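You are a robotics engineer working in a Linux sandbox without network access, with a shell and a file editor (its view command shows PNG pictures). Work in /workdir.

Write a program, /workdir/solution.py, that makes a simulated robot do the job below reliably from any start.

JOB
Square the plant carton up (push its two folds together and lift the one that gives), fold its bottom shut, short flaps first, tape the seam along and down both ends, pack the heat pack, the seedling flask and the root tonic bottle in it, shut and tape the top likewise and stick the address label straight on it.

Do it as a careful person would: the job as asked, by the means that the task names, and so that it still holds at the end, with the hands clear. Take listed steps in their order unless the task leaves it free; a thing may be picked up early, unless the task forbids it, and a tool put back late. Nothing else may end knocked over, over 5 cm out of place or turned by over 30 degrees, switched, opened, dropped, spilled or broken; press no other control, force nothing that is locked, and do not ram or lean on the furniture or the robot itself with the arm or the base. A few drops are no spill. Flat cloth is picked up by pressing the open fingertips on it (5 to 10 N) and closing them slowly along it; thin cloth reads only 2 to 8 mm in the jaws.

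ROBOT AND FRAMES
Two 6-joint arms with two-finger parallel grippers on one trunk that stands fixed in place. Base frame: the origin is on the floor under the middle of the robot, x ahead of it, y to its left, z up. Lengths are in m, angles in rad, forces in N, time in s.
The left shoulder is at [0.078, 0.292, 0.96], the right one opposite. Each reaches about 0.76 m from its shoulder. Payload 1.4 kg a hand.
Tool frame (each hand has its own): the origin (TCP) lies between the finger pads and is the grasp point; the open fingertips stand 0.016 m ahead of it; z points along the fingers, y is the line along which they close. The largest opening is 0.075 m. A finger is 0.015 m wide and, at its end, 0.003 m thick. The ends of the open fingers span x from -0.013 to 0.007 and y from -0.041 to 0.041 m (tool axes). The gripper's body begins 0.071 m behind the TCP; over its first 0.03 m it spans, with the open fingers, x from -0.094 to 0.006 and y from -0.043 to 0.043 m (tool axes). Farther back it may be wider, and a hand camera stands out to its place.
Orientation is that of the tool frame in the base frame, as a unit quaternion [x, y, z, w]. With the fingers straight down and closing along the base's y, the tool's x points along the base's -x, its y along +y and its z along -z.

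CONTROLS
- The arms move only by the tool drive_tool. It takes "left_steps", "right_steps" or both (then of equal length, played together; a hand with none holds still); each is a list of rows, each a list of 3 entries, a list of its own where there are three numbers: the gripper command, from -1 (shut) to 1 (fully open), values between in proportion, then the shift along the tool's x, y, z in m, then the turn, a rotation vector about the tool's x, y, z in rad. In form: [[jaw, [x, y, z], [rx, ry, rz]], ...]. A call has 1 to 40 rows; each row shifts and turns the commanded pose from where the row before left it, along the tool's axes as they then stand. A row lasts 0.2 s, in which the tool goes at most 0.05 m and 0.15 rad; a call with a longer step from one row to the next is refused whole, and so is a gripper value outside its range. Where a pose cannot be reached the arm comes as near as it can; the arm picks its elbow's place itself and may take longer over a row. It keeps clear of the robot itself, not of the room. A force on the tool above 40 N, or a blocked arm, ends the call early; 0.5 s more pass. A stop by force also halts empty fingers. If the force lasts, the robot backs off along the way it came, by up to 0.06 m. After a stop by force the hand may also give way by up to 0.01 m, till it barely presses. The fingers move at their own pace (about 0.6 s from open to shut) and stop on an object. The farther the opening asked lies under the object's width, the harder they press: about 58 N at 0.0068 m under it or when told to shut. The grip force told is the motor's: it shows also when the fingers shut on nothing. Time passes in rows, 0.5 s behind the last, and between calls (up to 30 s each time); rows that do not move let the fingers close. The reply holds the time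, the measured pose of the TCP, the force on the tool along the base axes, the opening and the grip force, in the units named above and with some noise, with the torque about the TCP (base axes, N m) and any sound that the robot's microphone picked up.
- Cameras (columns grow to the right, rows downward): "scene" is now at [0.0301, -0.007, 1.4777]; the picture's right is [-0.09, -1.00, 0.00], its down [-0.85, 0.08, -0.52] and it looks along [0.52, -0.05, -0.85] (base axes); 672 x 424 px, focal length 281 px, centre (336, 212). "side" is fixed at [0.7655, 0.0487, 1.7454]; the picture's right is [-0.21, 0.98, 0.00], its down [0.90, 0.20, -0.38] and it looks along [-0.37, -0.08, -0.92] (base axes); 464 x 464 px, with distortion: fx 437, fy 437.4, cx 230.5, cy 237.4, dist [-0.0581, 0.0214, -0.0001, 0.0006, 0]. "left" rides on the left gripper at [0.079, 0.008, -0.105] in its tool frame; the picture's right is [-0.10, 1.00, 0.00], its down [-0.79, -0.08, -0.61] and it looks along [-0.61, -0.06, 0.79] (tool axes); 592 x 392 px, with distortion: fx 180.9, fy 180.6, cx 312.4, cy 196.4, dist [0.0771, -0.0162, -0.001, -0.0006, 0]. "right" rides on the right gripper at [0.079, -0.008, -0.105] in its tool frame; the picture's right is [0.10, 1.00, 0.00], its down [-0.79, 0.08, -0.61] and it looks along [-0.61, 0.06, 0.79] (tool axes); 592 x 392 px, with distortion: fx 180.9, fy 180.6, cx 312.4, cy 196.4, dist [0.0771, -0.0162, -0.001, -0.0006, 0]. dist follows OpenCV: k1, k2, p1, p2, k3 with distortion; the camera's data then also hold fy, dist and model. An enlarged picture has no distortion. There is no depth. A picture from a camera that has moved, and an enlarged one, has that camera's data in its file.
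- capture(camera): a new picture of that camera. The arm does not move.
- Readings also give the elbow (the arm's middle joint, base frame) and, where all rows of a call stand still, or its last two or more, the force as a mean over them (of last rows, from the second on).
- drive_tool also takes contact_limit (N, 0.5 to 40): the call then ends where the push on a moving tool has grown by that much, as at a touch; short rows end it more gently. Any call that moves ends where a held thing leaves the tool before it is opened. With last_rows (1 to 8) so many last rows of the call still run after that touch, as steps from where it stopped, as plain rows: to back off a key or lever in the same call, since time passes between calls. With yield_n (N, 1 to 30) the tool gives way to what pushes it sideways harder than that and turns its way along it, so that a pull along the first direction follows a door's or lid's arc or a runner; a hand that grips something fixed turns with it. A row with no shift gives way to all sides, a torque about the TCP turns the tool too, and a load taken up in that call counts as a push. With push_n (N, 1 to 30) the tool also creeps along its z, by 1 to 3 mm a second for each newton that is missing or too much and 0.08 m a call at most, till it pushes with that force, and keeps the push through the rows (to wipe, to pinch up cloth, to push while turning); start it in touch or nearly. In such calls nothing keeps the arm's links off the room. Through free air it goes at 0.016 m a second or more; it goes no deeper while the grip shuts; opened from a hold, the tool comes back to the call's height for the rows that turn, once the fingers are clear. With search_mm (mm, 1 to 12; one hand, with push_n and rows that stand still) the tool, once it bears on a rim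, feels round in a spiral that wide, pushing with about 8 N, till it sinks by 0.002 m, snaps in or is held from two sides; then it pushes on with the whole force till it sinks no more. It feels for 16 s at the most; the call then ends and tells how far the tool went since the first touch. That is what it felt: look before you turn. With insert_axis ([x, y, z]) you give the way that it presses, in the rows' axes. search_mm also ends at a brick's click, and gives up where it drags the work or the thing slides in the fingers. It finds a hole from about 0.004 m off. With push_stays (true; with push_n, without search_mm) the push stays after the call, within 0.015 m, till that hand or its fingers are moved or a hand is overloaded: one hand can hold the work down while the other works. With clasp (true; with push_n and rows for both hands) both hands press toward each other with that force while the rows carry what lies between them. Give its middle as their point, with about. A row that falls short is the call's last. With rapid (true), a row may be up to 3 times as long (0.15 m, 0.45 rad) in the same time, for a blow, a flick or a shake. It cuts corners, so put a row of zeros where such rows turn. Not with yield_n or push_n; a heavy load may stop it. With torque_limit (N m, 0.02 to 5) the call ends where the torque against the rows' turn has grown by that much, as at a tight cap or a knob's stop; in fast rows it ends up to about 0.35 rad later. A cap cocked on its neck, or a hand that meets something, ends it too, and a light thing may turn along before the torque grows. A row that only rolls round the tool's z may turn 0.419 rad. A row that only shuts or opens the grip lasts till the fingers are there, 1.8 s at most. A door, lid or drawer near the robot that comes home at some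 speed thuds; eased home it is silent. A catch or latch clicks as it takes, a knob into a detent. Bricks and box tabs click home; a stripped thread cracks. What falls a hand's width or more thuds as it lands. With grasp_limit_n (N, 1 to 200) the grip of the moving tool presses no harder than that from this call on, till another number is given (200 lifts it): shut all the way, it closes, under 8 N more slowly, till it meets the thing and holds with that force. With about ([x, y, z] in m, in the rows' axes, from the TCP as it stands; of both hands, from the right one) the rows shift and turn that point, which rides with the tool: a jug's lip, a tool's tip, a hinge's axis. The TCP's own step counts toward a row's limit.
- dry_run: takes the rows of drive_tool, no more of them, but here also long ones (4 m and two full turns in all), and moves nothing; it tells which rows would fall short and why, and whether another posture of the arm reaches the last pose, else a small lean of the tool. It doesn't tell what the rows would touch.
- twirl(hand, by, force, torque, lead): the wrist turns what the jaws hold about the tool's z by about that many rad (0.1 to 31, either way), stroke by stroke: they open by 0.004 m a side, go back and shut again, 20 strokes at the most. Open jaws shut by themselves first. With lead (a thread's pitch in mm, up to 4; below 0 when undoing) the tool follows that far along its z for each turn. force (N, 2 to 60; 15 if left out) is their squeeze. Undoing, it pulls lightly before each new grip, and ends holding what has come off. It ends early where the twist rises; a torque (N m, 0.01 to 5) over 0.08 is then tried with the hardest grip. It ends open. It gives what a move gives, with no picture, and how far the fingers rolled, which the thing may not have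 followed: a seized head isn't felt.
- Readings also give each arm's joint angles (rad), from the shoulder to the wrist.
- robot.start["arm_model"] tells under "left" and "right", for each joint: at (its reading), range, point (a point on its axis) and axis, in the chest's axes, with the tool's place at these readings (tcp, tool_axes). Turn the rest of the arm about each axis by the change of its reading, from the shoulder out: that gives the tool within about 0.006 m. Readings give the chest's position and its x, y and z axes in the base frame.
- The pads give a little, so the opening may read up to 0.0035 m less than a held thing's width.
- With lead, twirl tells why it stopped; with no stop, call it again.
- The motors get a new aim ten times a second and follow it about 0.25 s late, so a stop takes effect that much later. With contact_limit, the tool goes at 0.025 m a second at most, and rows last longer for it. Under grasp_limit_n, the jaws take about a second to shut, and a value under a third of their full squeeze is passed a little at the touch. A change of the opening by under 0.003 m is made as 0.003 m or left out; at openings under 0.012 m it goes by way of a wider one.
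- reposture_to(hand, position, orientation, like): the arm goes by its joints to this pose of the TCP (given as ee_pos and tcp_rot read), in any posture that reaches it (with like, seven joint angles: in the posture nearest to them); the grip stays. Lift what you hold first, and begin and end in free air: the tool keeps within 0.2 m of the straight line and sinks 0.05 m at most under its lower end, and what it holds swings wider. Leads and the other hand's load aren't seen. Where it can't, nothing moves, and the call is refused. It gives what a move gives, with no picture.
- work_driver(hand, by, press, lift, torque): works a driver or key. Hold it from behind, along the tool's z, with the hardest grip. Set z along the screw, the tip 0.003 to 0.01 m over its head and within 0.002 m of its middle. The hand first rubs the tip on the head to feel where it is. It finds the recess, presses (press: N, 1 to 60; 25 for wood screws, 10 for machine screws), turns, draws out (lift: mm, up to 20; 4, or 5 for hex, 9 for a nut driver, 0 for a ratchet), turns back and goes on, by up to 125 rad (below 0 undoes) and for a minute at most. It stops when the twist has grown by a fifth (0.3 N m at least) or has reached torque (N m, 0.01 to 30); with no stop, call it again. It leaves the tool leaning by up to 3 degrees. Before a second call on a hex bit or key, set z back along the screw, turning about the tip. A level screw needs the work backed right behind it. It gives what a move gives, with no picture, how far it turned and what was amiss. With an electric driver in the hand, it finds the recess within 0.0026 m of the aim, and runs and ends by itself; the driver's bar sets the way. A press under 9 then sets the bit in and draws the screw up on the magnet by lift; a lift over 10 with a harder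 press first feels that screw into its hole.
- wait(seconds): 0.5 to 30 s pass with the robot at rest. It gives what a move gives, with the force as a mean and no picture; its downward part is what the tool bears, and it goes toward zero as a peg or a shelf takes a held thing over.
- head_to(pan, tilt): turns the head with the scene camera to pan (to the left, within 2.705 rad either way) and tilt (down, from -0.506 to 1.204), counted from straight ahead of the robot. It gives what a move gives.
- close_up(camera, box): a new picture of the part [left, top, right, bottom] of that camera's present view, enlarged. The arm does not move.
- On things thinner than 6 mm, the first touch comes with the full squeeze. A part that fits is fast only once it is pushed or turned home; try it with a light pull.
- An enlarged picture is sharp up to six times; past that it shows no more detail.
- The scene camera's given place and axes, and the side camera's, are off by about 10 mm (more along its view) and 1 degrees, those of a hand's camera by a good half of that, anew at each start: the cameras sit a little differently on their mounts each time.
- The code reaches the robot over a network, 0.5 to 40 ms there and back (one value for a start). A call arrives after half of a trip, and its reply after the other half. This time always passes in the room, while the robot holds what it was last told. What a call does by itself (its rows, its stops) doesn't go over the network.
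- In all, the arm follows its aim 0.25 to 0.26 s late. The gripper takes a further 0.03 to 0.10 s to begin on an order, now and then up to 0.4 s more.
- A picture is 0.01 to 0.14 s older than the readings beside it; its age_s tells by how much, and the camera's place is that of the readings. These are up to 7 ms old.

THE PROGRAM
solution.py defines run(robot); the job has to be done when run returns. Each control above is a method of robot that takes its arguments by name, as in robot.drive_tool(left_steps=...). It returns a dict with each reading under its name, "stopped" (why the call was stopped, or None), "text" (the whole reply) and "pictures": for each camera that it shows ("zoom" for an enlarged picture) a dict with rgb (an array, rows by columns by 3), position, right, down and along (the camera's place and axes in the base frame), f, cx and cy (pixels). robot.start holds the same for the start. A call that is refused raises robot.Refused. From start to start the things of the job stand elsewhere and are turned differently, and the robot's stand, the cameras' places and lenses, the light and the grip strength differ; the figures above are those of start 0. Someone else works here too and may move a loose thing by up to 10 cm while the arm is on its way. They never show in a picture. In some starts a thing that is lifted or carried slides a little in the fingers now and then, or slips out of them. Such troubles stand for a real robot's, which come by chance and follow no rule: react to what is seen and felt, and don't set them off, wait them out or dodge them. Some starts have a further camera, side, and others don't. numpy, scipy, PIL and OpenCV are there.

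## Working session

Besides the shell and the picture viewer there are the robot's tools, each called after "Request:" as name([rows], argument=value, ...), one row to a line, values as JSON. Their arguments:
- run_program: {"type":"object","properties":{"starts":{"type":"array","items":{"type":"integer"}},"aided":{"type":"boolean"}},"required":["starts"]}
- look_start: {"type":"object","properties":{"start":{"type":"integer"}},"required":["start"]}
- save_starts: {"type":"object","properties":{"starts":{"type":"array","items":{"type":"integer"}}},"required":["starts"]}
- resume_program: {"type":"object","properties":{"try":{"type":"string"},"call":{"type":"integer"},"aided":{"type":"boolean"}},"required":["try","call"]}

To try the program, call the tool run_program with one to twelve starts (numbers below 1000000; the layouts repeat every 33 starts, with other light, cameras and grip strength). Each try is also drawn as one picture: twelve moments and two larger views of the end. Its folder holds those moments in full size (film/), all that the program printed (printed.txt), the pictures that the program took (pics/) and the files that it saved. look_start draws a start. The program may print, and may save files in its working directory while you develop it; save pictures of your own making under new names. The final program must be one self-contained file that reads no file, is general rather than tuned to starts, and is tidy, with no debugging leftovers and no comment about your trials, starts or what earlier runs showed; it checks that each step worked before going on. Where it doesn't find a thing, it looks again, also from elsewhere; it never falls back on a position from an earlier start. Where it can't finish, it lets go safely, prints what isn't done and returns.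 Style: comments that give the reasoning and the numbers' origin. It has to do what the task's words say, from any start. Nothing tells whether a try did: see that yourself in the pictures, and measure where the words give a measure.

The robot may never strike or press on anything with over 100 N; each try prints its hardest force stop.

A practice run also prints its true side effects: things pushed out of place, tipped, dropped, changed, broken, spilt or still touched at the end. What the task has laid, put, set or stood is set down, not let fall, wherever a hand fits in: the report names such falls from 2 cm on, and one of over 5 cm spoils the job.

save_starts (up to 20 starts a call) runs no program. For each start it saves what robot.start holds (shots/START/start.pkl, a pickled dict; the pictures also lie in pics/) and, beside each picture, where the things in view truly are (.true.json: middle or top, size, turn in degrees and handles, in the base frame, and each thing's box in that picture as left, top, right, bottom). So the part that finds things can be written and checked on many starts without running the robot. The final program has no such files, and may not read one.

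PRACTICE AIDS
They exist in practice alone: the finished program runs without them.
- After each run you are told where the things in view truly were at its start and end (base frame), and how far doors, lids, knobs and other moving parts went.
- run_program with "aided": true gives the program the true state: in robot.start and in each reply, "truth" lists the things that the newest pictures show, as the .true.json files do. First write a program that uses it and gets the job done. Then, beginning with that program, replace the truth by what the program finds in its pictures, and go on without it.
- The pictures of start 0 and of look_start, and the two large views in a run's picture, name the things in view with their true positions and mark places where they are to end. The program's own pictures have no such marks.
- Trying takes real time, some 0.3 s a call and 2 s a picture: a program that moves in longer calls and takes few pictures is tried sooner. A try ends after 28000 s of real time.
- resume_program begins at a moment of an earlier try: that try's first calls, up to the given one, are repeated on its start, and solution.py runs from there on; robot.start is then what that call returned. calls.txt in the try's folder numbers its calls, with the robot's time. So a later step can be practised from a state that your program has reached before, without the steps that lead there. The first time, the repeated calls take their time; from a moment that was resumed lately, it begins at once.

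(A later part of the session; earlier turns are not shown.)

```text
truly, parts that move: plant carton back bottom flap turns from 90 (shut) to 0 (open) degrees: 0 at the start, -20.5 to 90.5 on the way, 90 at the end; plant carton front bottom flap turns from 90 (shut) to 0 (open) degrees: 0 at the start, -0.1 to 90.6 on the way, 90 at the end; plant carton left bottom flap turns from 90 (shut) to 0 (open) degrees: 0 at the start, 0 to 158.2 on the way, 90.5 at the end; plant carton back wall turns from 90 (shut) to 0 (open) degrees: 178 at the start, 45 to 178 on the way, 89.9 at the end; plant carton left wall turns from 90 (shut) to 0 (open) degrees: 2 at the start, 2 to 135 on the way, 90.1 at the end; plant carton back top flap turns from 90 (shut) to 0 (open) degrees: 0 at the start, -0.8 to 90.6 on the way, 90.6 at the end; plant carton front top flap turns from 90 (shut) to 0 (open) degrees: 0 at the start, -1.4 to 90.6 on the way, 90.6 at the end; plant carton left top flap turns from 90 (shut) to 0 (open) degrees: 0 at the start, -0.4 to 156.5 on the way, 94.8 at the end

start 348: the program ran to its end; ended at 1473 s after 959 calls; force stops 1, the hardest at 40 N; side effects: none; picture: runs/175_start348/film.png
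truly, at the start (base frame, m): heat pack middle [0.587, 0.308, 0.751], turned -7.0 degrees; plant carton inside top [0.426, 0.137, 0.818], turned -100.0 degrees; seedling flask middle [0.386, 0.306, 0.779], turned 151.0 degrees; root tonic bottle middle [0.68, 0.108, 0.781], turned -26.0 degrees; address label middle [0.424, -0.217, 0.815], turned -93.0 degrees; plant carton left bottom flap middle [0.392, 0.179, 0.748], turned to 0.0 degrees (shut 90.0, open 0.0); plant carton front bottom flap middle [0.382, 0.146, 0.742], turned to 0.0 degrees (shut 90.0, open 0.0); plant carton left wall middle [0.481, 0.163, 0.748], turned to 2.0 degrees (shut 90.0, open 0.0); label feeder middle [0.45, -0.219, 0.777], turned -93.0 degrees; green tape gun middle [0.499, 0.428, 0.769], turned -2.0 degrees; plant carton back bottom flap middle [0.355, -0.002, 0.751], turned to 0.0 degrees (shut 90.0, open 0.0); pot deck middle [0.518, -0.545, 0.754], turned -2.0 degrees; plant carton left top flap middle [0.569, 0.147, 0.748], turned to 0.0 degrees (shut 90.0, open 0.0); plant carton right bottom flap middle [0.352, -0.037, 0.744], turned to -0.0 degrees (shut 90.0, open 0.0); plant carton front top flap middle [0.567, 0.111, 0.742], turned to 0.0 degrees (shut 90.0, open 0.0); plant carton back wall middle [0.447, -0.019, 0.751], turned to 178.0 degrees (shut 90.0, open 0.0)
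truly, at the end (base frame, m): plant carton middle [0.488, -0.017, 0.797], turned -146.0 degrees; heat pack middle [0.383, 0.031, 0.758], turned -146.0 degrees; plant carton inside top [0.445, 0.047, 0.748], turned -146.0 degrees; seedling flask middle [0.466, 0.025, 0.783], turned -48.0 degrees; root tonic bottle middle [0.437, 0.089, 0.784], turned -44.0 degrees; address label middle [0.425, 0.079, 0.855], turned -57.0 degrees; green tape gun middle [0.49, 0.427, 0.769], turned -2.0 degrees; parts block middle [0.408, -0.77, 0.748], turned -90.0 degrees; pot deck middle [0.518, -0.545, 0.754], turned -2.0 degrees; label feeder middle [0.45, -0.219, 0.777], turned -93.0 degrees
truly, parts that move: plant carton left bottom flap turns from 90 (shut) to 0 (open) degrees: 0 at the start, 0 to 154.1 on the way, 89.7 at the end; plant carton front bottom flap turns from 90 (shut) to 0 (open) degrees: 0 at the start, -0.4 to 90.4 on the way, 90 at the end; plant carton left wall turns from 90 (shut) to 0 (open) degrees: 2 at the start, 2 to 135 on the way, 90.4 at the end; plant carton back bottom flap turns from 90 (shut) to 0 (open) degrees: 0 at the start, -21.1 to 90.3 on the way, 90 at the end; plant carton left top flap turns from 90 (shut) to 0 (open) degrees: 0 at the start, -1.5 to 154.2 on the way, 91.1 at the end; plant carton right bottom flap turns from 90 (shut) to 0 (open) degrees: -0 at the start, -1.3 to 147.3 on the way, 89.7 at the end; plant carton front top flap turns from 90 (shut) to 0 (open) degrees: 0 at the start, -2 to 90.4 on the way, 90.4 at the end; plant carton back wall turns from 90 (shut) to 0 (open) degrees: 178 at the start, 45 to 178 on the way, 89.6 at the end

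start 349: the program ran to its end; ended at 1318 s after 822 calls; force stops 0; side effects: none; picture: runs/175_start349/film.png
truly, at the start (base frame, m): plant carton middle [0.465, 0.071, 0.742], turned -64.0 degrees; heat pack middle [0.67, 0.244, 0.751], turned 172.0 degrees; plant carton inside top [0.42, 0.05, 0.818], turned -64.0 degrees; seedling flask middle [0.406, 0.246, 0.779], turned -122.0 degrees; root tonic bottle middle [0.659, 0.073, 0.781], turned 149.0 degrees; address label middle [0.57, -0.317, 0.815], turned -108.0 degrees; plant carton back bottom flap middle [0.445, -0.105, 0.751], turned to 0.0 degrees (shut 90.0, open 0.0); plant carton left bottom flap middle [0.369, 0.064, 0.748], turned to 0.0 degrees (shut 90.0, open 0.0); plant carton left wall middle [0.45, 0.103, 0.748], turned to 2.0 degrees (shut 90.0, open 0.0); plant carton front bottom flap middle [0.38, 0.031, 0.742], turned to 0.0 degrees (shut 90.0, open 0.0); plant carton left top flap middle [0.531, 0.141, 0.748], turned to 0.0 degrees (shut 90.0, open 0.0); plant carton back wall middle [0.53, -0.064, 0.751], turned to 178.0 degrees (shut 90.0, open 0.0); green tape gun middle [0.486, 0.378, 0.769], turned -1.0 degrees; plant carton front top flap middle [0.55, 0.111, 0.742], turned to 0.0 degrees (shut 90.0, open 0.0); plant carton back top flap middle [0.614, -0.024, 0.751], turned to 0.0 degrees (shut 90.0, open 0.0); label feeder middle [0.595, -0.325, 0.777], turned -108.0 degrees
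truly, at the end (base frame, m): plant carton middle [0.494, -0.033, 0.797], turned -152.0 degrees; heat pack middle [0.391, 0.026, 0.758], turned 28.0 degrees; plant carton inside top [0.458, 0.034, 0.748], turned -152.0 degrees; seedling flask middle [0.474, 0.01, 0.783], turned 22.0 degrees; root tonic bottle middle [0.448, 0.083, 0.784], turned 116.0 degrees; address label middle [0.444, 0.07, 0.855], turned -61.0 degrees; green tape gun middle [0.476, 0.376, 0.769], turned -1.0 degrees; pot deck middle [0.518, -0.595, 0.754], turned -2.0 degrees; parts block middle [0.408, -0.82, 0.748], turned -90.0 degrees
truly, parts that move: plant carton back bottom flap turns from 90 (shut) to 0 (open) degrees: 0 at the start, -18.4 to 90.5 on the way, 90 at the end; plant carton left bottom flap turns from 90 (shut) to 0 (open) degrees: 0 at the start, 0 to 155.7 on the way, 89.8 at the end; plant carton left wall turns from 90 (shut) to 0 (open) degrees: 2 at the start, 2 to 135 on the way, 90.7 at the end; plant carton front bottom flap turns from 90 (shut) to 0 (open) degrees: 0 at the start, -0.1 to 90.5 on the way, 90 at the end; plant carton left top flap turns from 90 (shut) to 0 (open) degrees: 0 at the start, -0.5 to 155.4 on the way, 93.4 at the end; plant carton back wall turns from 90 (shut) to 0 (open) degrees: 178 at the start, 45 to 178 on the way, 89.3 at the end; plant carton front top flap turns from 90 (shut) to 0 (open) degrees: 0 at the start, -1.6 to 90.6 on the way, 90.5 at the end; plant carton back top flap turns from 90 (shut) to 0 (open) degrees: 0 at the start, -1.1 to 90.5 on the way, 90.5 at the end

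start 350: the program ran to its end; ended at 1276 s after 803 calls; force stops 0; side effects: none; picture: runs/175_start350/film.png
truly, at the start (base frame, m): plant carton middle [0.391, 0.063, 0.742], turned -90.0 degrees; heat pack middle [0.524, 0.239, 0.751], turned 78.0 degrees; plant carton inside top [0.342, 0.063, 0.818], turned -90.0 degrees; seedling flask middle [0.342, 0.248, 0.779], turned -91.0 degrees; root tonic bottle middle [0.406, 0.241, 0.781], turned -82.0 degrees; address label middle [0.468, -0.282, 0.815], turned -112.0 degrees; plant carton back bottom flap middle [0.297, -0.087, 0.751], turned to 0.0 degrees (shut 90.0, open 0.0); plant carton left bottom flap middle [0.301, 0.098, 0.748], turned to 0.0 degrees (shut 90.0, open 0.0); plant carton front bottom flap middle [0.297, 0.063, 0.742], turned to 0.0 degrees (shut 90.0, open 0.0); plant carton back wall middle [0.391, -0.087, 0.751], turned to 178.0 degrees (shut 90.0, open 0.0); plant carton left wall middle [0.391, 0.098, 0.748], turned to 2.0 degrees (shut 90.0, open 0.0); green tape gun middle [0.475, 0.378, 0.769], turned 1.0 degrees; plant carton left top flap middle [0.481, 0.098, 0.748], turned to 0.0 degrees (shut 90.0, open 0.0); plant carton back top flap middle [0.485, -0.087, 0.751], turned to 0.0 degrees (shut 90.0, open 0.0); plant carton front top flap middle [0.485, 0.063, 0.742], turned to 0.0 degrees (shut 90.0, open 0.0); label feeder middle [0.492, -0.292, 0.777], turned -112.0 degrees
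truly, at the end (base frame, m): plant carton middle [0.493, -0.015, 0.797], turned -151.0 degrees; heat pack middle [0.39, 0.041, 0.758], turned -150.0 degrees; plant carton inside top [0.457, 0.053, 0.748], turned -151.0 degrees; seedling flask middle [0.475, 0.025, 0.783], turned 48.0 degrees; root tonic bottle middle [0.451, 0.093, 0.784], turned -121.0 degrees; address label middle [0.439, 0.087, 0.855], turned -62.0 degrees; pot deck middle [0.468, -0.595, 0.754], turned -2.0 degrees; green tape gun middle [0.469, 0.378, 0.769], turned 2.0 degrees; parts block middle [0.358, -0.82, 0.748], turned -90.0 degrees; level float middle [0.358, -0.863, 0.789], turned -90.0 degrees; label feeder middle [0.492, -0.291, 0.777], turned -112.0 degrees; folded green t-shirt middle [0.605, 0.661, 0.769], turned -89.0 degrees; folded green t-shirt middle [0.613, 0.652, 0.749], turned -91.0 degrees; level tube middle [0.358, -0.912, 0.78], turned -90.0 degrees
truly, parts that move: plant carton back bottom flap turns from 90 (shut) to 0 (open) degrees: 0 at the start, -18.8 to 90.5 on the way, 90 at the end; plant carton left bottom flap turns from 90 (shut) to 0 (open) degrees: 0 at the start, 0 to 157.5 on the way, 89.7 at the end; plant carton front bottom flap turns from 90 (shut) to 0 (open) degrees: 0 at the start, -0.1 to 90.5 on the way, 90 at the end; plant carton back wall turns from 90 (shut) to 0 (open) degrees: 178 at the start, 45 to 178 on the way, 89.8 at the end; plant carton left wall turns from 90 (shut) to 0 (open) degrees: 2 at the start, 2 to 135 on the way, 90.2 at the end; plant carton left top flap turns from 90 (shut) to 0 (open) degrees: 0 at the start, -0.6 to 158.2 on the way, 92.4 at the end; plant carton back top flap turns from 90 (shut) to 0 (open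) degrees: 0 at the start, -0.9 to 90.5 on the way, 90.4 at the end; plant carton front top flap turns from 90 (shut) to 0 (open) degrees: 0 at the start, -2.3 to 90.5 on the way, 90.4 at the end

start 351: the program ran to its end; ended at 1025 s after 693 calls; force stops 0; side effects: mo flask was dropped, not set down; seedling flask was let fall 12 cm into its place; picture: runs/175_start351/film.png
truly, at the start (base frame, m): heat pack middle [0.561, 0.28, 0.751], turned 15.0 degrees; plant carton inside top [0.377, 0.105, 0.818], turned -93.0 degrees; seedling flask middle [0.337, 0.271, 0.779], turned -28.0 degrees; root tonic bottle middle [0.646, 0.189, 0.781], turned 62.0 degrees; address label middle [0.425, -0.255, 0.815], turned -82.0 degrees; plant carton back bottom flap middle [0.326, -0.043, 0.751], turned to 0.0 degrees (shut 90.0, open 0.0); plant carton left bottom flap middle [0.338, 0.142, 0.748], turned to 0.0 degrees (shut 90.0, open 0.0); plant carton front bottom flap middle [0.333, 0.107, 0.742], turned to 0.0 degrees (shut 90.0, open 0.0); plant carton left wall middle [0.428, 0.138, 0.748], turned to 2.0 degrees (shut 90.0, open 0.0); plant carton back wall middle [0.419, -0.047, 0.751], turned to 178.0 degrees (shut 90.0, open 0.0); plant carton left top flap middle [0.518, 0.134, 0.748], turned to 0.0 degrees (shut 90.0, open 0.0); label feeder middle [0.451, -0.251, 0.777], turned -82.0 degrees; plant carton front top flap middle [0.52, 0.098, 0.742], turned to 0.0 degrees (shut 90.0, open 0.0); plant carton back top flap middle [0.513, -0.051, 0.751], turned to 0.0 degrees (shut 90.0, open 0.0); green tape gun middle [0.5, 0.416, 0.769], turned -5.0 degrees
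truly, at the end (base frame, m): plant carton middle [0.497, 0.086, 0.797], turned -38.0 degrees; heat pack middle [0.481, -0.03, 0.759], turned -38.0 degrees; plant carton inside top [0.45, 0.025, 0.748], turned -38.0 degrees; seedling flask middle [0.285, 0.17, 0.779], turned -50.0 degrees; root tonic bottle middle [0.413, 0.438, 0.781], turned 94.0 degrees; address label middle [0.425, -0.255, 0.815], turned -82.0 degrees; green tape gun middle [0.238, 0.669, 0.769], turned -19.0 degrees; pot deck middle [0.468, -0.545, 0.754], turned -2.0 degrees; parts block middle [0.358, -0.77, 0.748], turned -90.0 degrees; level float middle [0.358, -0.813, 0.789], turned -90.0 degrees; level tube middle [0.358, -0.862, 0.78], turned -90.0 degrees; label feeder middle [0.451, -0.251, 0.777], turned -82.0 degrees; folded green t-shirt middle [0.605, 0.711, 0.769], turned -89.0 degrees; watering trough middle [0.538, -0.79, 0.771], turned -90.0 degrees
truly, parts that move: plant carton back bottom flap turns from 90 (shut) to 0 (open) degrees: 0 at the start, -22.1 to 90.6 on the way, 90.4 at the end; plant carton left bottom flap turns from 90 (shut) to 0 (open) degrees: 0 at the start, 0 to 153.7 on the way, 91.7 at the end; plant carton front bottom flap turns from 90 (shut) to 0 (open) degrees: 0 at the start, -1.2 to 90.6 on the way, 90.4 at the end; plant carton left wall turns from 90 (shut) to 0 (open) degrees: 2 at the start, 2 to 135 on the way, 89.5 at the end; plant carton back wall turns from 90 (shut) to 0 (open) degrees: 178 at the start, 45 to 178 on the way, 90.5 at the end; plant carton left top flap turns from 90 (shut) to 0 (open) degrees: 0 at the start, -0.6 to 0.1 on the way, -0.6 at the end; plant carton front top flap turns from 90 (shut) to 0 (open) degrees: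 0 at the start, -1.2 to 1.6 on the way, 0.7 at the end; plant carton back top flap turns from 90 (shut) to 0 (open) degrees: 0 at the start, -0.2 to 3.5 on the way, 0.5 at the end
EXC <run_path>.Mishap: the flask is not to be seen

start 352: the program ran to its end; ended at 1355 s after 825 calls; force stops 0; side effects: none; picture: runs/175_start352/film.png
truly, at the start (base frame, m): plant carton middle [0.476, 0.02, 0.742], turned -90.0 degrees; heat pack middle [0.542, 0.188, 0.751], turned 112.0 degrees; plant carton inside top [0.426, 0.02, 0.818], turned -90.0 degrees; seedling flask middle [0.333, 0.211, 0.779], turned 162.0 degrees; root tonic bottle middle [0.64, 0.088, 0.781], turned -117.0 degrees; address label middle [0.513, -0.36, 0.815], turned -90.0 degrees; plant carton back bottom flap middle [0.382, -0.13, 0.751], turned to 0.0 degrees (shut 90.0, open 0.0); plant carton back wall middle [0.476, -0.13, 0.751], turned to 178.0 degrees (shut 90.0, open 0.0); plant carton front bottom flap middle [0.382, 0.02, 0.742], turned to 0.0 degrees (shut 90.0, open 0.0); plant carton left bottom flap middle [0.386, 0.055, 0.748], turned to 0.0 degrees (shut 90.0, open 0.0); plant carton left wall middle [0.476, 0.055, 0.748], turned to 2.0 degrees (shut 90.0, open 0.0); plant carton back top flap middle [0.57, -0.13, 0.751], turned to 0.0 degrees (shut 90.0, open 0.0); plant carton front top flap middle [0.57, 0.02, 0.742], turned to 0.0 degrees (shut 90.0, open 0.0); plant carton left top flap middle [0.566, 0.055, 0.748], turned to 0.0 degrees (shut 90.0, open 0.0); label feeder middle [0.539, -0.36, 0.777], turned -90.0 degrees; green tape gun middle [0.507, 0.329, 0.769], turned 2.0 degrees
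truly, at the end (base frame, m): plant carton middle [0.484, -0.019, 0.797], turned -151.0 degrees; heat pack middle [0.382, 0.037, 0.758], turned 30.0 degrees; plant carton inside top [0.446, 0.048, 0.748], turned -151.0 degrees; seedling flask middle [0.465, 0.017, 0.783], turned -69.0 degrees; root tonic bottle middle [0.435, 0.089, 0.784], turned -167.0 degrees; address label middle [0.433, 0.079, 0.855], turned -61.0 degrees; pot deck middle [0.518, -0.645, 0.754], turned -2.0 degrees; label feeder middle [0.539, -0.36, 0.777], turned -90.0 degrees; green tape gun middle [0.499, 0.329, 0.769], turned 3.0 degrees; parts block middle [0.408, -0.87, 0.748], turned -90.0 degrees
truly, parts that move: plant carton back bottom flap turns from 90 (shut) to 0 (open) degrees: 0 at the start, -24 to 90.3 on the way, 90 at the end; plant carton back wall turns from 90 (shut) to 0 (open) degrees: 178 at the start, 45 to 178 on the way, 89.1 at the end; plant carton front bottom flap turns from 90 (shut) to 0 (open) degrees: 0 at the start, -0.1 to 90.4 on the way, 90 at the end; plant carton left bottom flap turns from 90 (shut) to 0 (open) degrees: 0 at the start, 0 to 154.1 on the way, 89.7 at the end; plant carton left wall turns from 90 (shut) to 0 (open) degrees: 2 at the start, 2 to 135 on the way, 90.9 at the end; plant carton back top flap turns from 90 (shut) to 0 (open) degrees: 0 at the start, -1.1 to 90.5 on the way, 90.4 at the end; plant carton front top flap turns from 90 (shut) to 0 (open) degrees: 0 at the start, -2.1 to 90.5 on the way, 90.4 at the end; plant carton left top flap turns from 90 (shut) to 0 (open) degrees: 0 at the start, -0.3 to 154.9 on the way, 92.2 at the end

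start 353: the program ran to its end; ended at 1400 s after 887 calls; force stops 0; side effects: none; picture: runs/175_start353/film.png
truly, at the start (base frame, m): heat pack middle [0.562, 0.251, 0.751], turned 17.0 degrees; plant carton inside top [0.438, 0.061, 0.818], turned -85.0 degrees; seedling flask middle [0.372, 0.216, 0.779], turned -14.0 degrees; root tonic bottle middle [0.669, 0.003, 0.781], turned 116.0 degrees; address label middle [0.629, -0.327, 0.815], turned -76.0 degrees; plant carton back bottom flap middle [0.407, -0.092, 0.751], turned to 0.0 degrees (shut 90.0, open 0.0); plant carton left bottom flap middle [0.394, 0.092, 0.748], turned to 0.0 degrees (shut 90.0, open 0.0); plant carton front bottom flap middle [0.394, 0.057, 0.742], turned to 0.0 degrees (shut 90.0, open 0.0); plant carton back wall middle [0.5, -0.084, 0.751], turned to 178.0 degrees (shut 90.0, open 0.0); plant carton left wall middle [0.484, 0.1, 0.748], turned to 2.0 degrees (shut 90.0, open 0.0); plant carton back top flap middle [0.594, -0.076, 0.751], turned to 0.0 degrees (shut 90.0, open 0.0); plant carton left top flap middle [0.574, 0.108, 0.748], turned to 0.0 degrees (shut 90.0, open 0.0); plant carton front top flap middle [0.581, 0.073, 0.742], turned to 0.0 degrees (shut 90.0, open 0.0); green tape gun middle [0.541, 0.371, 0.769], turned 1.0 degrees
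truly, at the end (base frame, m): plant carton middle [0.493, -0.02, 0.797], turned -150.0 degrees; heat pack middle [0.394, 0.031, 0.758], turned -146.0 degrees; plant carton inside top [0.455, 0.047, 0.748], turned -150.0 degrees; root tonic bottle middle [0.445, 0.088, 0.784], turned 91.0 degrees; address label middle [0.442, 0.08, 0.855], turned -60.0 degrees; pot deck middle [0.518, -0.595, 0.754], turned -2.0 degrees; parts block middle [0.408, -0.82, 0.748], turned -90.0 degrees; green tape gun middle [0.536, 0.367, 0.769], turned 2.0 degrees
truly, parts that move: plant carton back bottom flap turns from 90 (shut) to 0 (open) degrees: 0 at the start, -17.6 to 90.5 on the way, 90 at the end; plant carton left bottom flap turns from 90 (shut) to 0 (open) degrees: 0 at the start, 0 to 154.7 on the way, 89.7 at the end; plant carton front bottom flap turns from 90 (shut) to 0 (open) degrees: 0 at the start, -1.1 to 90.6 on the way, 90 at the end; plant carton back wall turns from 90 (shut) to 0 (open) degrees: 178 at the start, 45 to 178 on the way, 89.1 at the end; plant carton left wall turns from 90 (shut) to 0 (open) degrees: 2 at the start, 2 to 135 on the way, 90.9 at the end; plant carton back top flap turns from 90 (shut) to 0 (open) degrees: 0 at the start, -1 to 90.5 on the way, 90.4 at the end; plant carton left top flap turns from 90 (shut) to 0 (open) degrees: 0 at the start, -0.1 to 158.1 on the way, 92.5 at the end; plant carton front top flap turns from 90 (shut) to 0 (open) degrees: 0 at the start, -2.3 to 90.4 on the way, 90.4 at the end

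start 354: the program ran to its end; ended at 1608 s after 1069 calls; force stops 0; side effects: none; picture: runs/175_start354/film.png
truly, at the start (base frame, m): heat pack middle [0.432, 0.24, 0.751], turned 87.0 degrees; plant carton inside top [0.426, 0.07, 0.818], turned -90.0 degrees; seedling flask middle [0.645, 0.077, 0.779], turned -20.0 degrees; root tonic bottle middle [0.366, 0.274, 0.781], turned 168.0 degrees; address label middle [0.513, -0.31, 0.815], turned -90.0 degrees; plant carton back bottom flap middle [0.382, -0.08, 0.751], turned to 0.0 degrees (shut 90.0, open 0.0); plant carton left bottom flap middle [0.386, 0.105, 0.748], turned to 0.0 degrees (shut 90.0, open 0.0); plant carton front bottom flap middle [0.382, 0.07, 0.742], turned to 0.0 degrees (shut 90.0, open 0.0); plant carton back wall middle [0.476, -0.08, 0.751], turned to 178.0 degrees (shut 90.0, open 0.0); plant carton left wall middle [0.476, 0.105, 0.748], turned to 2.0 degrees (shut 90.0, open 0.0); green tape gun middle [0.507, 0.379, 0.769], turned 2.0 degrees; plant carton left top flap middle [0.566, 0.105, 0.748], turned to 0.0 degrees (shut 90.0, open 0.0); plant carton back top flap middle [0.57, -0.08, 0.751], turned to 0.0 degrees (shut 90.0, open 0.0); plant carton front top flap middle [0.57, 0.07, 0.742], turned to 0.0 degrees (shut 90.0, open 0.0); label feeder middle [0.539, -0.31, 0.777], turned -90.0 degrees
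truly, at the end (base frame, m): plant carton middle [0.5, -0.02, 0.797], turned -148.0 degrees; heat pack middle [0.397, 0.029, 0.758], turned -146.0 degrees; plant carton inside top [0.459, 0.046, 0.748], turned -148.0 degrees; seedling flask middle [0.474, 0.023, 0.783], turned 133.0 degrees; root tonic bottle middle [0.446, 0.089, 0.784], turned 142.0 degrees; address label middle [0.44, 0.078, 0.855], turned -58.0 degrees; pot deck middle [0.518, -0.595, 0.754], turned -2.0 degrees; green tape gun middle [0.499, 0.378, 0.769], turned 2.0 degrees; parts block middle [0.408, -0.82, 0.748], turned -90.0 degrees; level float middle [0.408, -0.863, 0.789], turned -90.0 degrees; label feeder middle [0.539, -0.314, 0.777], turned -90.0 degrees
truly, parts that move: plant carton back bottom flap turns from 90 (shut) to 0 (open) degrees: 0 at the start, -18.9 to 90.5 on the way, 90 at the end; plant carton left bottom flap turns from 90 (shut) to 0 (open) degrees: 0 at the start, 0 to 154.5 on the way, 89.7 at the end; plant carton front bottom flap turns from 90 (shut) to 0 (open) degrees: 0 at the start, -0.1 to 90.5 on the way, 90 at the end; plant carton back wall turns from 90 (shut) to 0 (open) degrees: 178 at the start, 45 to 178 on the way, 90.1 at the end; plant carton left wall turns from 90 (shut) to 0 (open) degrees: 2 at the start, 2 to 135 on the way, 89.9 at the end; plant carton left top flap turns from 90 (shut) to 0 (open) degrees: 0 at the start, -0.3 to 155.8 on the way, 91.2 at the end; plant carton back top flap turns from 90 (shut) to 0 (open) degrees: 0 at the start, -1.2 to 90.4 on the way, 90.4 at the end; plant carton front top flap turns from 90 (shut) to 0 (open) degrees: 0 at the start, -1.7 to 90.4 on the way, 90.3 at the end

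start 355: the program ran to its end; ended at 1263 s after 832 calls; force stops 0; side effects: mo gun is still touched; picture: runs/175_start355/film.png
truly, at the start (base frame, m): plant carton middle [0.423, -0.013, 0.742], turned -99.0 degrees; heat pack middle [0.469, 0.209, 0.751], turned 2.0 degrees; plant carton inside top [0.374, -0.005, 0.818], turned -99.0 degrees; seedling flask middle [0.316, 0.219, 0.779], turned 47.0 degrees; root tonic bottle middle [0.596, 0.102, 0.781], turned 114.0 degrees; address label middle [0.391, -0.371, 0.815], turned -112.0 degrees; plant carton back bottom flap middle [0.307, -0.146, 0.751], turned to 0.0 degrees (shut 90.0, open 0.0); plant carton back wall middle [0.399, -0.161, 0.751], turned to 178.0 degrees (shut 90.0, open 0.0); plant carton front bottom flap middle [0.331, 0.002, 0.742], turned to 0.0 degrees (shut 90.0, open 0.0); plant carton left bottom flap middle [0.34, 0.036, 0.748], turned to 0.0 degrees (shut 90.0, open 0.0); plant carton back top flap middle [0.492, -0.176, 0.751], turned to 0.0 degrees (shut 90.0, open 0.0); plant carton left wall middle [0.429, 0.022, 0.748], turned to 2.0 degrees (shut 90.0, open 0.0); label feeder middle [0.415, -0.381, 0.777], turned -112.0 degrees; plant carton front top flap middle [0.516, -0.028, 0.742], turned to 0.0 degrees (shut 90.0, open 0.0); plant carton left top flap middle [0.518, 0.007, 0.748], turned to 0.0 degrees (shut 90.0, open 0.0); green tape gun middle [0.534, 0.327, 0.769], turned 1.0 degrees
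truly, at the end (base frame, m): plant carton middle [0.388, 0.114, 0.871], turned -150.0 degrees; heat pack middle [0.548, 0.328, 0.751], turned 1.0 degrees; plant carton inside top [0.426, 0.047, 0.921], turned -150.0 degrees; seedling flask middle [0.333, 0.328, 0.779], turned 56.0 degrees; root tonic bottle middle [0.453, 0.325, 0.781], turned 135.0 degrees; address label middle [0.391, -0.371, 0.815], turned -112.0 degrees; green tape gun middle [0.26, 0.014, 1.182], turned 4.0 degrees; plant carton left bottom flap middle [0.49, 0.084, 0.921], turned to 92.9 degrees (shut 90.0, open 0.0); plant carton back bottom flap middle [0.445, 0.013, 0.927], turned to 90.5 degrees (shut 90.0, open 0.0); plant carton front bottom flap middle [0.407, 0.081, 0.927], turned to 90.5 degrees (shut 90.0, open 0.0); plant carton right bottom flap middle [0.362, 0.011, 0.921], turned to 93.2 degrees (shut 90.0, open 0.0); plant carton left wall middle [0.523, 0.102, 0.871], turned to 89.7 degrees (shut 90.0, open 0.0); plant carton back wall middle [0.463, -0.02, 0.871], turned to 90.3 degrees (shut 90.0, open 0.0); plant carton right wall middle [0.329, -0.008, 0.871], turned to 89.7 degrees (shut 90.0, open 0.0); plant carton left top flap middle [0.523, 0.102, 0.782], turned to 0.0 degrees (shut 90.0, open 0.0); plant carton back top flap middle [0.463, -0.02, 0.778], turned to 0.7 degrees (shut 90.0, open 0.0)
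truly, parts that move: plant carton back bottom flap turns from 90 (shut) to 0 (open) degrees: 0 at the start, -20.1 to 90.5 on the way, 90.5 at the end; plant carton back wall turns from 90 (shut) to 0 (open) degrees: 178 at the start, 45 to 178 on the way, 90.3 at the end; plant carton front bottom flap turns from 90 (shut) to 0 (open) degrees: 0 at the start, -1.1 to 90.5 on the way, 90.5 at the end; plant carton left bottom flap turns from 90 (shut) to 0 (open) degrees: 0 at the start, 0 to 154.3 on the way, 92.9 at the end; plant carton back top flap turns from 90 (shut) to 0 (open) degrees: 0 at the start, -0.5 to 2.9 on the way, 0.7 at the end; plant carton left wall turns from 90 (shut) to 0 (open) degrees: 2 at the start, 2 to 135 on the way, 89.7 at the end; plant carton front top flap turns from 90 (shut) to 0 (open) degrees: 0 at the start, -2.3 to 1.4 on the way, 0.4 at the end; plant carton left top flap turns from 90 (shut) to 0 (open) degrees: 0 at the start, 0 to 0 on the way, 0 at the end
EXC <run_path>.Mishap: the tape did not take on the near end
```

```bash
cd /workdir; ./dg 175; for s in 346 351; do echo "== $s"; sed -n '/===== 11/,$p' runs/175_start$s/log.txt | cut -c1-160 | head -24; done
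```

```text
start344: 
   S4  !! call 286 drive_tool row 3 (right hand): the held thing left the to
   S5  !! call 317 drive_tool None ["left hand out of reach, approached as f

start345: 
   S5  !! call 324 drive_tool None ["left hand out of reach, approached as f

start346: 
   S2 [247] MISHAP the fingertips did not get into the carton
   S11  !! call 672 drive_tool row 4 (left hand): the held thing left the too | [672] MISHAP row 4 (left hand): the held thing left the tool; the comm | [704] MISHAP the flask is not to be seen+++++

start347: 
   S13  !! call 617 drive_tool row 3 (left hand): the held thing left the too

start348: 
   S7  !! call 415 drive_tool row 1 (left hand): the arm was blocked; the co
   S11 [606] MISHAP the flask has been moved
   S19  !! call 935 drive_tool row 4 (right hand): the force on the tool pass | [935] MISHAP row 4 (right hand): the force on the tool passed its limi

start349: 
   S4  !! call 302 drive_tool row 3 (right hand): the held thing left the to |  !! call 303 drive_tool row 1 (right hand): the held thing left the to

start350: 
start351: 
   S11 [531] MISHAP the fingers have met something on their way to the flask |  !! call 553 drive_tool row 4 (left hand): the held thing left the too | [553] MISHAP row 4 (left hand): the held thing left the tool; the comm |  !! call 576 drive_tool row 11 (left hand): the held thing left the to | [576] MISHAP row 11 (left hand): the held thing left the tool; the com | [609] MISHAP the flask is not to be seen+++

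start352: 
start353: 
   S1 [131] MISHAP the fingers have met something on their way to the flask
   S2 [245] MISHAP the fingertips did not get into the carton
   S4  !! call 359 drive_tool row 3 (right hand): the held thing left the to

start354: 
   S1  !! call 134 drive_tool row 4 (left hand): the held thing left the too | [134] MISHAP row 4 (left hand): the held thing left the tool; the comm | [150] MISHAP the heat pack has been moved
   S7 [442] MISHAP the tape did not take on the far end
   S16  !! call 808 drive_tool row 2 (left hand): the arm was blocked; the co | [833] MISHAP the tape did not take on the near end

start355: 
   S7 [396] MISHAP the tape did not take on the top | [457] MISHAP the tape did not take on the near end | [531] MISHAP the tape did not take on the top | [622] MISHAP the tape did not take on the far end | [691] MISHAP the tape did not take on the near end | [767] MISHAP the tape did not take on the top | [830] MISHAP the tape did not take on the near end

== 346
===== 11 pack the flask cpu 83
[663] see flask left [0.2989 0.4726] 0.20944946168244719 share 1.00 moved 0.0070
[666] fallen? flask [0.2569 0.4731] score 0.58 share 0.13
[666] last look flask 0.7391304347826086 0.0007006383675589834
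[667] close in [-0.0016 -0.0008  0.0001]
[671] pick flask 0.0519 0.053
  !! call 672 drive_tool stopped in row 4 (left hand): the held thing left the tool; the commanded pose is now the measured one []
[672] MISHAP stopped in row 4 (left hand): the held thing left the tool; the commanded pose is now the measured one
[680] carton False [0.4419 0.0144 0.7973] 90.0 [38008] fill 0.946 off 0.0000
[681] see label scene [ 0.4806 -0.2087] -0.22722066177441802 share 1.00 moved 0.0001
[682] see bottle scene [0.3883 0.4696] 0.2671381508543623 share 0.89 moved 0.0001
[683] fallen? flask [0.2104 0.4731] score 1.01 share 0.00
[683] see flask scene [0.2682 0.4399] -0.039494284853885404 share 0.30 moved 0.0463
[685] fallen? flask [0.2282 0.5007] score 0.45 share 0.50
[685] see flask left [0.2771 0.4901] -0.6126573498739502 share 0.40 moved 0.0289
[686] fallen? flask [0.2133 0.4725] score 1.21 share 0.37
[686] see flask scene [0.4178 0.4401] 0.5078924347858275 share 0.28 moved 0.1219
[688] fallen? flask [0.3952 0.5461] score 0.29 share 0.40
[688] see flask left [0.3061 0.4896] -0.659162064975418 share 0.28 moved 0.0175
[690] fallen? flask [0.2053 0.4813] score 1.01 share 0.10
[690] see flask scene [0.2681 0.4399] 0.046297035444861495 share 0.30 moved 0.0463
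[691] fallen? flask [ 0.4695 -0.1493] score 0.90 share 0.30
[692] fallen? flask [ 0.4769 -0.2165] score 0.99 share 0.27
[693] fallen? flask [0.6956 0.213 ] score 0.53 share 0.43
== 351
===== 11 pack the flask cpu 61
[527] see flask left [0.3211 0.4331] -3.550284801593677 share 1.00 moved 0.0036
[530] last look flask 0.8 0.05999862509672104
[531] close in [ 0.0009 -0.0005  0.0129]
[531] MISHAP the fingers have met something on their way to the flask
[537] carton False [0.4438 0.0206 0.7973] 90.0 [37152] fill 0.947 off 0.0012
[538] see label scene [ 0.4202 -0.2589] 7.612671618279264 share 1.00 moved 0.0001
[539] see flask scene [0.3096 0.3732] -3.462394848081235 share 1.00 moved 0.0610
[540] see bottle scene [0.4088 0.4313] 8.683938389492141 share 0.82 moved 0.0001
[542] see flask left [0.3064 0.3749] 0.7981329692402529 share 1.00 moved 0.0036
[546] fallen? flask [0.2254 0.4379] score 0.92 share 0.03
[546] last look flask 0.5 0.12156761251778911
[547] close in [ 0.001   0.0013 -0.0005]
[552] pick flask 0.0518 0.053
  !! call 553 drive_tool stopped in row 4 (left hand): the held thing left the tool; the commanded pose is now the measured one []
[553] MISHAP stopped in row 4 (left hand): the held thing left the tool; the commanded pose is now the measured one
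[561] carton False [0.445  0.0213 0.7973] 90.0 [36921] fill 0.946 off 0.0025
[562] see label scene [ 0.4202 -0.2589] 7.606618457500221 share 1.00 moved 0.0000
[563] see bottle scene [0.4088 0.4313] 8.427742818678613 share 0.81 moved 0.0000
[564] see flask scene [0.3028 0.36  ] -7.331747479115031 share 1.00 moved 0.0137
[566] see flask left [0.2998 0.3618] -1.0412107761373992 share 1.00 moved 0.0035
[571] fallen? flask [0.2218 0.4338] score 0.87 share 0.00
[571] last look flask 0.55 0.0026877848940050366
[572] close in [ 0.0009 -0.0003  0.001 ]
```

```bash
cd /workdir && sed -n '/\[572\]/,$p' runs/175_start351/log.txt | cut -c1-160 | head -26; ./rc 175 346 671 674 left; ./rc 175 351 552 554 left; ./rc 175 351 574 578 left; ls runs/175_start346/*mishap* runs/175_start351/*mishap* | head -20; ./mont 3 500 runs/175_start346/s_67*mishap.png runs/175_start351/s_55*mishap.png runs/175_start351/s_57*mishap.png runs/175_start346/s_70*mishap.png runs/175_start351/s_6[01]*mishap.png
```

```text
[572] close in [ 0.0009 -0.0003  0.001 ]
[574] pick flask 0.0518 0.053
  !! call 576 drive_tool stopped in row 11 (left hand): the held thing left the tool; the commanded pose is now the measured one []
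[576] MISHAP stopped in row 11 (left hand): the held thing left the tool; the commanded pose is now the measured one
[584] carton False [0.445  0.02   0.7973] 90.0 [37203] fill 0.947 off 0.0026
[585] see label scene [ 0.4202 -0.2589] 7.608595178885533 share 1.00 moved 0.0000
[586] see bottle scene [0.4088 0.4314] 8.666229212490066 share 0.81 moved 0.0001
[587] fallen? flask [0.4926 0.221 ] score 0.29 share 0.37
[587] see flask scene [0.4429 0.1912] -4.066356909259592 share 0.17 moved 0.0812
[589] fallen? flask [0.2797 0.1249] score 0.32 share 0.30
[589] see flask left [0.2825 0.1218] 0.9920815983750628 share 0.28 moved 0.1516
[590] fallen? flask [0.4939 0.221 ] score 0.37 share 0.40
[590] see flask scene [0.4868 0.2979] -4.741270928262128 share 0.20 moved 0.1236
[592] fallen? flask [0.3598 0.1797] score 0.12 share 0.00
[592] see flask left [0.2698 0.1197] 0.0 share 0.00 moved 0.1614
[594] fallen? flask [0.4926 0.221 ] score 0.29 share 0.37
[594] see flask scene [0.446  0.1923] -5.3694687637257905 share 0.20 moved 0.0831
[595] fallen? flask [ 0.4142 -0.2651] score 0.90 share 0.37
[596] fallen? flask [ 0.3472 -0.272 ] score 0.93 share 0.30
[597] fallen? flask [ 0.675  -0.0114] score 0.55 share 0.23
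[598] fallen? flask [ 0.7211 -0.0033] score 0.38 share 0.50
[599] fallen? flask [0.4208 0.6439] score 0.59 share 0.57
[600] fallen? flask [0.535  0.6829] score 0.51 share 0.17
[602] fallen? flask [0.6629 0.1612] score 0.40 share 0.60
[605] fallen? flask [ 0.6594 -0.1312] score 0.42 share 0.10
[608] fallen? flask [ 0.633  -0.1179] score 0.38 share 0.33
671 drive_ 1 aim [0.302 0.473 0.819] told [0.295 0.462 0.818] read [0.292 0.461 0.819] q [-0.52  0.47  1.94  0.86  1.58 -0.57] F [2. 1. 0.] op 0.052 
672 drive_ 4 aim [0.302 0.473 0.879] told [0.295 0.462 0.818] read [0.294 0.462 0.882] q [-0.52  0.36  1.82  1.08  1.57 -0.57] F [4. 3. 1.] op 0.029 stopped in row 4 (left hand): the held t
673 close_ - aim [0.303 0.473 0.881] told [0.294 0.462 0.882] read [0.294 0.462 0.882] q [-0.52  0.36  1.82  1.08  1.57 -0.57] F [4. 3. 1.] op 0.029 
674 drive_ 1 aim [0.303 0.473 0.881] told [0.294 0.462 0.882] read [0.294 0.46  0.882] q [-0.52  0.36  1.82  1.08  1.57 -0.57] F [-3. -2. -0.] op 0.015 
552 drive_ 1 aim [0.309 0.375 0.819] told [0.317 0.377 0.824] read [0.311 0.377 0.822] q [-0.23  0.33  2.11  0.72  1.6  -0.3 ] F [0. 0. 0.] op 0.052 
553 drive_ 4 aim [0.309 0.375 0.879] told [0.317 0.377 0.824] read [0.311 0.376 0.882] q [-0.23  0.21  1.99  0.95  1.59 -0.3 ] F [-0.  1.  1.] op 0.025 stopped in row 4 (left hand): the held t
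554 close_ - aim [0.309 0.373 0.879] told [0.311 0.376 0.882] read [0.311 0.376 0.882] q [-0.23  0.21  1.99  0.95  1.59 -0.3 ] F [-0.  1.  1.] op 0.025 
574 drive_ 1 aim [0.303 0.361 0.819] told [0.304 0.365 0.817] read [0.305 0.365 0.819] q [-0.19  0.31  2.16  0.7   1.59 -0.32] F [-1. -1.  1.] op 0.052 
575 drive_ 4 aim [0.303 0.361 0.879] told [0.304 0.365 0.817] read [0.305 0.365 0.879] q [-0.19  0.19  2.03  0.94  1.59 -0.33] F [ 3.  0. -3.] op 0.052 
576 drive_ 21 aim [0.457 0.055 1.032] told [0.307 0.365 0.886] read [0.374 0.236 1.002] q [ 0.35  0.13  1.61  1.23  1.67 -0.84] F [-1.  0.  1.] op 0.023 stopped in row 11 (left hand): the held 
577 close_ - aim [0.372 0.238 0.998] told [0.374 0.236 1.002] read [0.374 0.236 1.002] q [ 0.35  0.13  1.61  1.23  1.67 -0.84] F [-1.  0.  1.] op 0.023 
578 drive_ 1 aim [0.372 0.238 0.998] told [0.374 0.236 1.002] read [0.374 0.237 1.002] q [ 0.35  0.13  1.61  1.23  1.67 -0.84] F [ 1. -1.  2.] op 0.008 
runs/175_start346/s_248_mishap.png
runs/175_start346/s_673_mishap.png
runs/175_start346/s_705_mishap.png
runs/175_start346/s_731_mishap.png
runs/175_start346/s_757_mishap.png
runs/175_start346/s_783_mishap.png
runs/175_start346/s_809_mishap.png
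runs/175_start346/s_835_mishap.png
runs/175_start351/s_532_mishap.png
runs/175_start351/s_554_mishap.png
runs/175_start351/s_577_mishap.png
runs/175_start351/s_610_mishap.png
runs/175_start351/s_637_mishap.png
runs/175_start351/s_664_mishap.png
runs/175_start351/s_692_mishap.png
```

View /tmp/a.png

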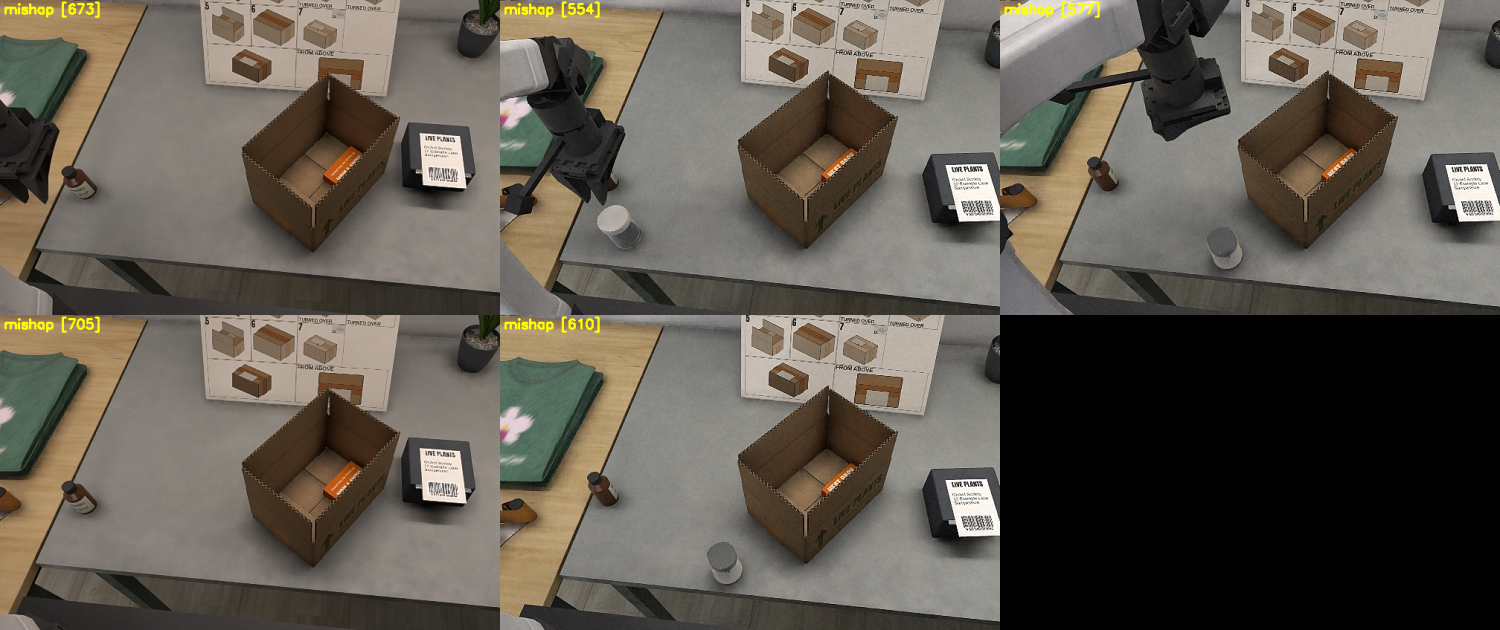

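```bash
cd /workdir && sed -n '/===== 7/,/\[457\] MISHAP/p' runs/175_start355/log.txt | grep -E "steer|rips|grip|MISHAP|held|dragged|reach" | sed 's/  */ /g; s/\[ /[/g' | cut -c1-120 | head -60; grep -h "rips" runs/175_start355/log.txt | cut -d' ' -f3- | tr '\n' ';'; echo; for s in 344 345 347 348 349 350 352 353 354; do echo -n "$s: "; grep -h "rips" runs/175_start$s/log.txt | awk '{printf "%s ",$NF}'; done
```

```text
[366] held [0.0509 -0.0002 -0.0017]
[367] dragged 0.010589741008289633 28.78647889756542 [0.0445 0.0071 -0.0017]
[370] grip [-0.0054 -0. -0.0022] roller [0.0051 0. 0.0081] share 0.28
[370] reach 0.3995605741382444
[374] steer [-0.1255 -0.05 0.1396 0. 0. ] [-0.1256 -0.0002 -0.0475] None 0
[375] steer [-0.1255 -0.05 0.1396 2. 0. ] [-0.12 0.0006 -0.047 ] None 0
[376] steer [-0.12 -0.05 0.1396 4. 0. ] [-0.1179 0.0001 -0.0474] rip 1
[377] steer [-0.12 -0.05 0.1396 5.7 0.55 ] [-0.1166 -0. -0.047 ] None 1
[378] steer [-0.12 -0.036 0.1396 5.7 1.1 ] [-0.1163 -0.0006 -0.03 ] rip 2
[379] steer [-0.12 -0.027 0.1396 5.7 1.1 ] [-0.1158 -0.0015 -0.0221] None 2
[380] steer [-0.12 -0.013 0.1396 5.7 1.1 ] [-0.1155 -0.0004 -0.0101] rip 3
[381] steer [-0.12 -0.0054 0.1396 2. 1.1 ] [-0.1114 -0.0015 0.0041] None 3
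[382] steer [-0.1114 -0.0014 0.1396 2. 1.1 ] [-0.0961 -0.0006 0.0102] None 3
[383] steer [-0.0894 -0.0014 0.1396 0.55 1.1 ] [-0.0807 -0.0018 0.0099] None 3
[384] steer [-0.0894 0.012 0.1396 0.55 -1.5 ] [-0.0844 0.0064 0.0095] None 3
[385] steer [-0.0894 0.012 0.1396 0.55 -4. ] [-0.0857 0.005 0.0082] rip 4
[386] steer [-0.0894 0.012 0.1396 0.55 -8. ] [-0.0857 0.0005 0.0062] None 4
[387] steer [-0.0584 0.012 0.1396 0.55 -8. ] [-0.0622 -0.0016 0.0056] rip 5
[387] rips near end 5
[391] steer [-0.0376 0.012 -0.0698 0.55 -8. ] [-0.0386 -0.0018 0.0055] None 0
[392] steer [-0.0062 0.012 -0.2793 0.55 -8. ] [-0.0083 -0.0001 0.0052] rip 1
[393] steer [0.0252 0.012 -0.4887 0.55 -8. ] [0.0245 0.0009 0.0047] rip 2
[394] steer [0.0566 0.012 -0.6981 0.55 -8. ] [0.0527 0.0012 0.0041] None 2
[395] steer [0.088 0.012 -0.9076 0.55 -8. ] [0.085 -0.0002 0.0045] rip 3
[395] rips top 3
[396] MISHAP the tape did not take on the top
[434] held [0.0483 -0.0002 -0.0019]
[435] dragged 0.003673417662060141 28.782530565006393 [0.0475 0. -0.0019]
[438] grip [-0.0062 0. -0.0017] roller [0.0052 0. 0.0164] share 0.26
[438] reach 0.4350813688968025
[441] steer [-0.1255 -0.05 0.1396 0. 0. ] [-0.1264 -0.0007 -0.0501] None 0
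[442] steer [-0.1255 -0.05 0.1396 2. 0. ] [-0.1183 0.0015 -0.0503] None 0
[443] steer [-0.1183 -0.05 0.1396 4. 0. ] [-0.1166 0.0002 -0.0515] None 0
[444] steer [-0.1183 -0.05 0.1396 5.7 0.55 ] [-0.1153 0.0002 -0.051 ] None 0
[445] steer [-0.1183 -0.036 0.1396 5.7 1.1 ] [-0.115 -0.0011 -0.0333] None 0
[446] steer [-0.1183 -0.0237 0.1396 5.7 1.1 ] [-0.1148 -0.0013 -0.0226] None 0
[447] steer [-0.1183 -0.0091 0.1396 5.7 1.1 ] [-0.1144 -0.0011 -0.0088] None 0
[448] steer [-0.1183 -0.0042 0.1396 2. 1.1 ] [-0.1104 -0.002 0.0034] None 0
[449] steer [-0.1104 -0.0002 0.1396 2. 1.1 ] [-0.0957 -0.0001 0.0099] None 0
[450] steer [-0.0884 -0.0002 0.1396 0.55 1.1 ] [-0.0812 -0.0025 0.0094] None 0
[451] steer [-0.0884 0.012 0.1396 0.55 -1.5 ] [-0.0837 0.0057 0.009 ] None 0
[452] steer [-0.0884 0.012 0.1396 0.55 -4. ] [-0.083 0.0035 0.0074] rip 1
[453] steer [-0.0884 0.012 0.1396 0.55 -8. ] [-0.0829 -0.0002 0.0059] None 1
[454] steer [-0.0574 0.012 0.1396 0.55 -8. ] [-0.059 -0.0005 0.0057] None 1
[454] rips near end 1
[457] MISHAP the tape did not take on the near end
near end 5;top 3;near end 1;near end 5;top 0;near end 5;top 6;far end 0;near end 1;near end 4;top 4;near end 1;
344: 5 8 2 5 6 2 345: 5 7 2 6 8 2 347: 5 6 2 6 8 3 348: 6 7 2 5 7 3 349: 5 7 2 6 7 2 350: 5 7 2 5 7 2 352: 5 8 2 5 8 2 353: 5 8 2 5 7 2 354: 4 7 0 5 8 2 6 6 7 2 
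```

```bash
cd /workdir && ./mont 4 400 $(ls runs/175_start355/*mishap*) runs/175_start354/s_44*mishap.png
```

```text
(no output)
```

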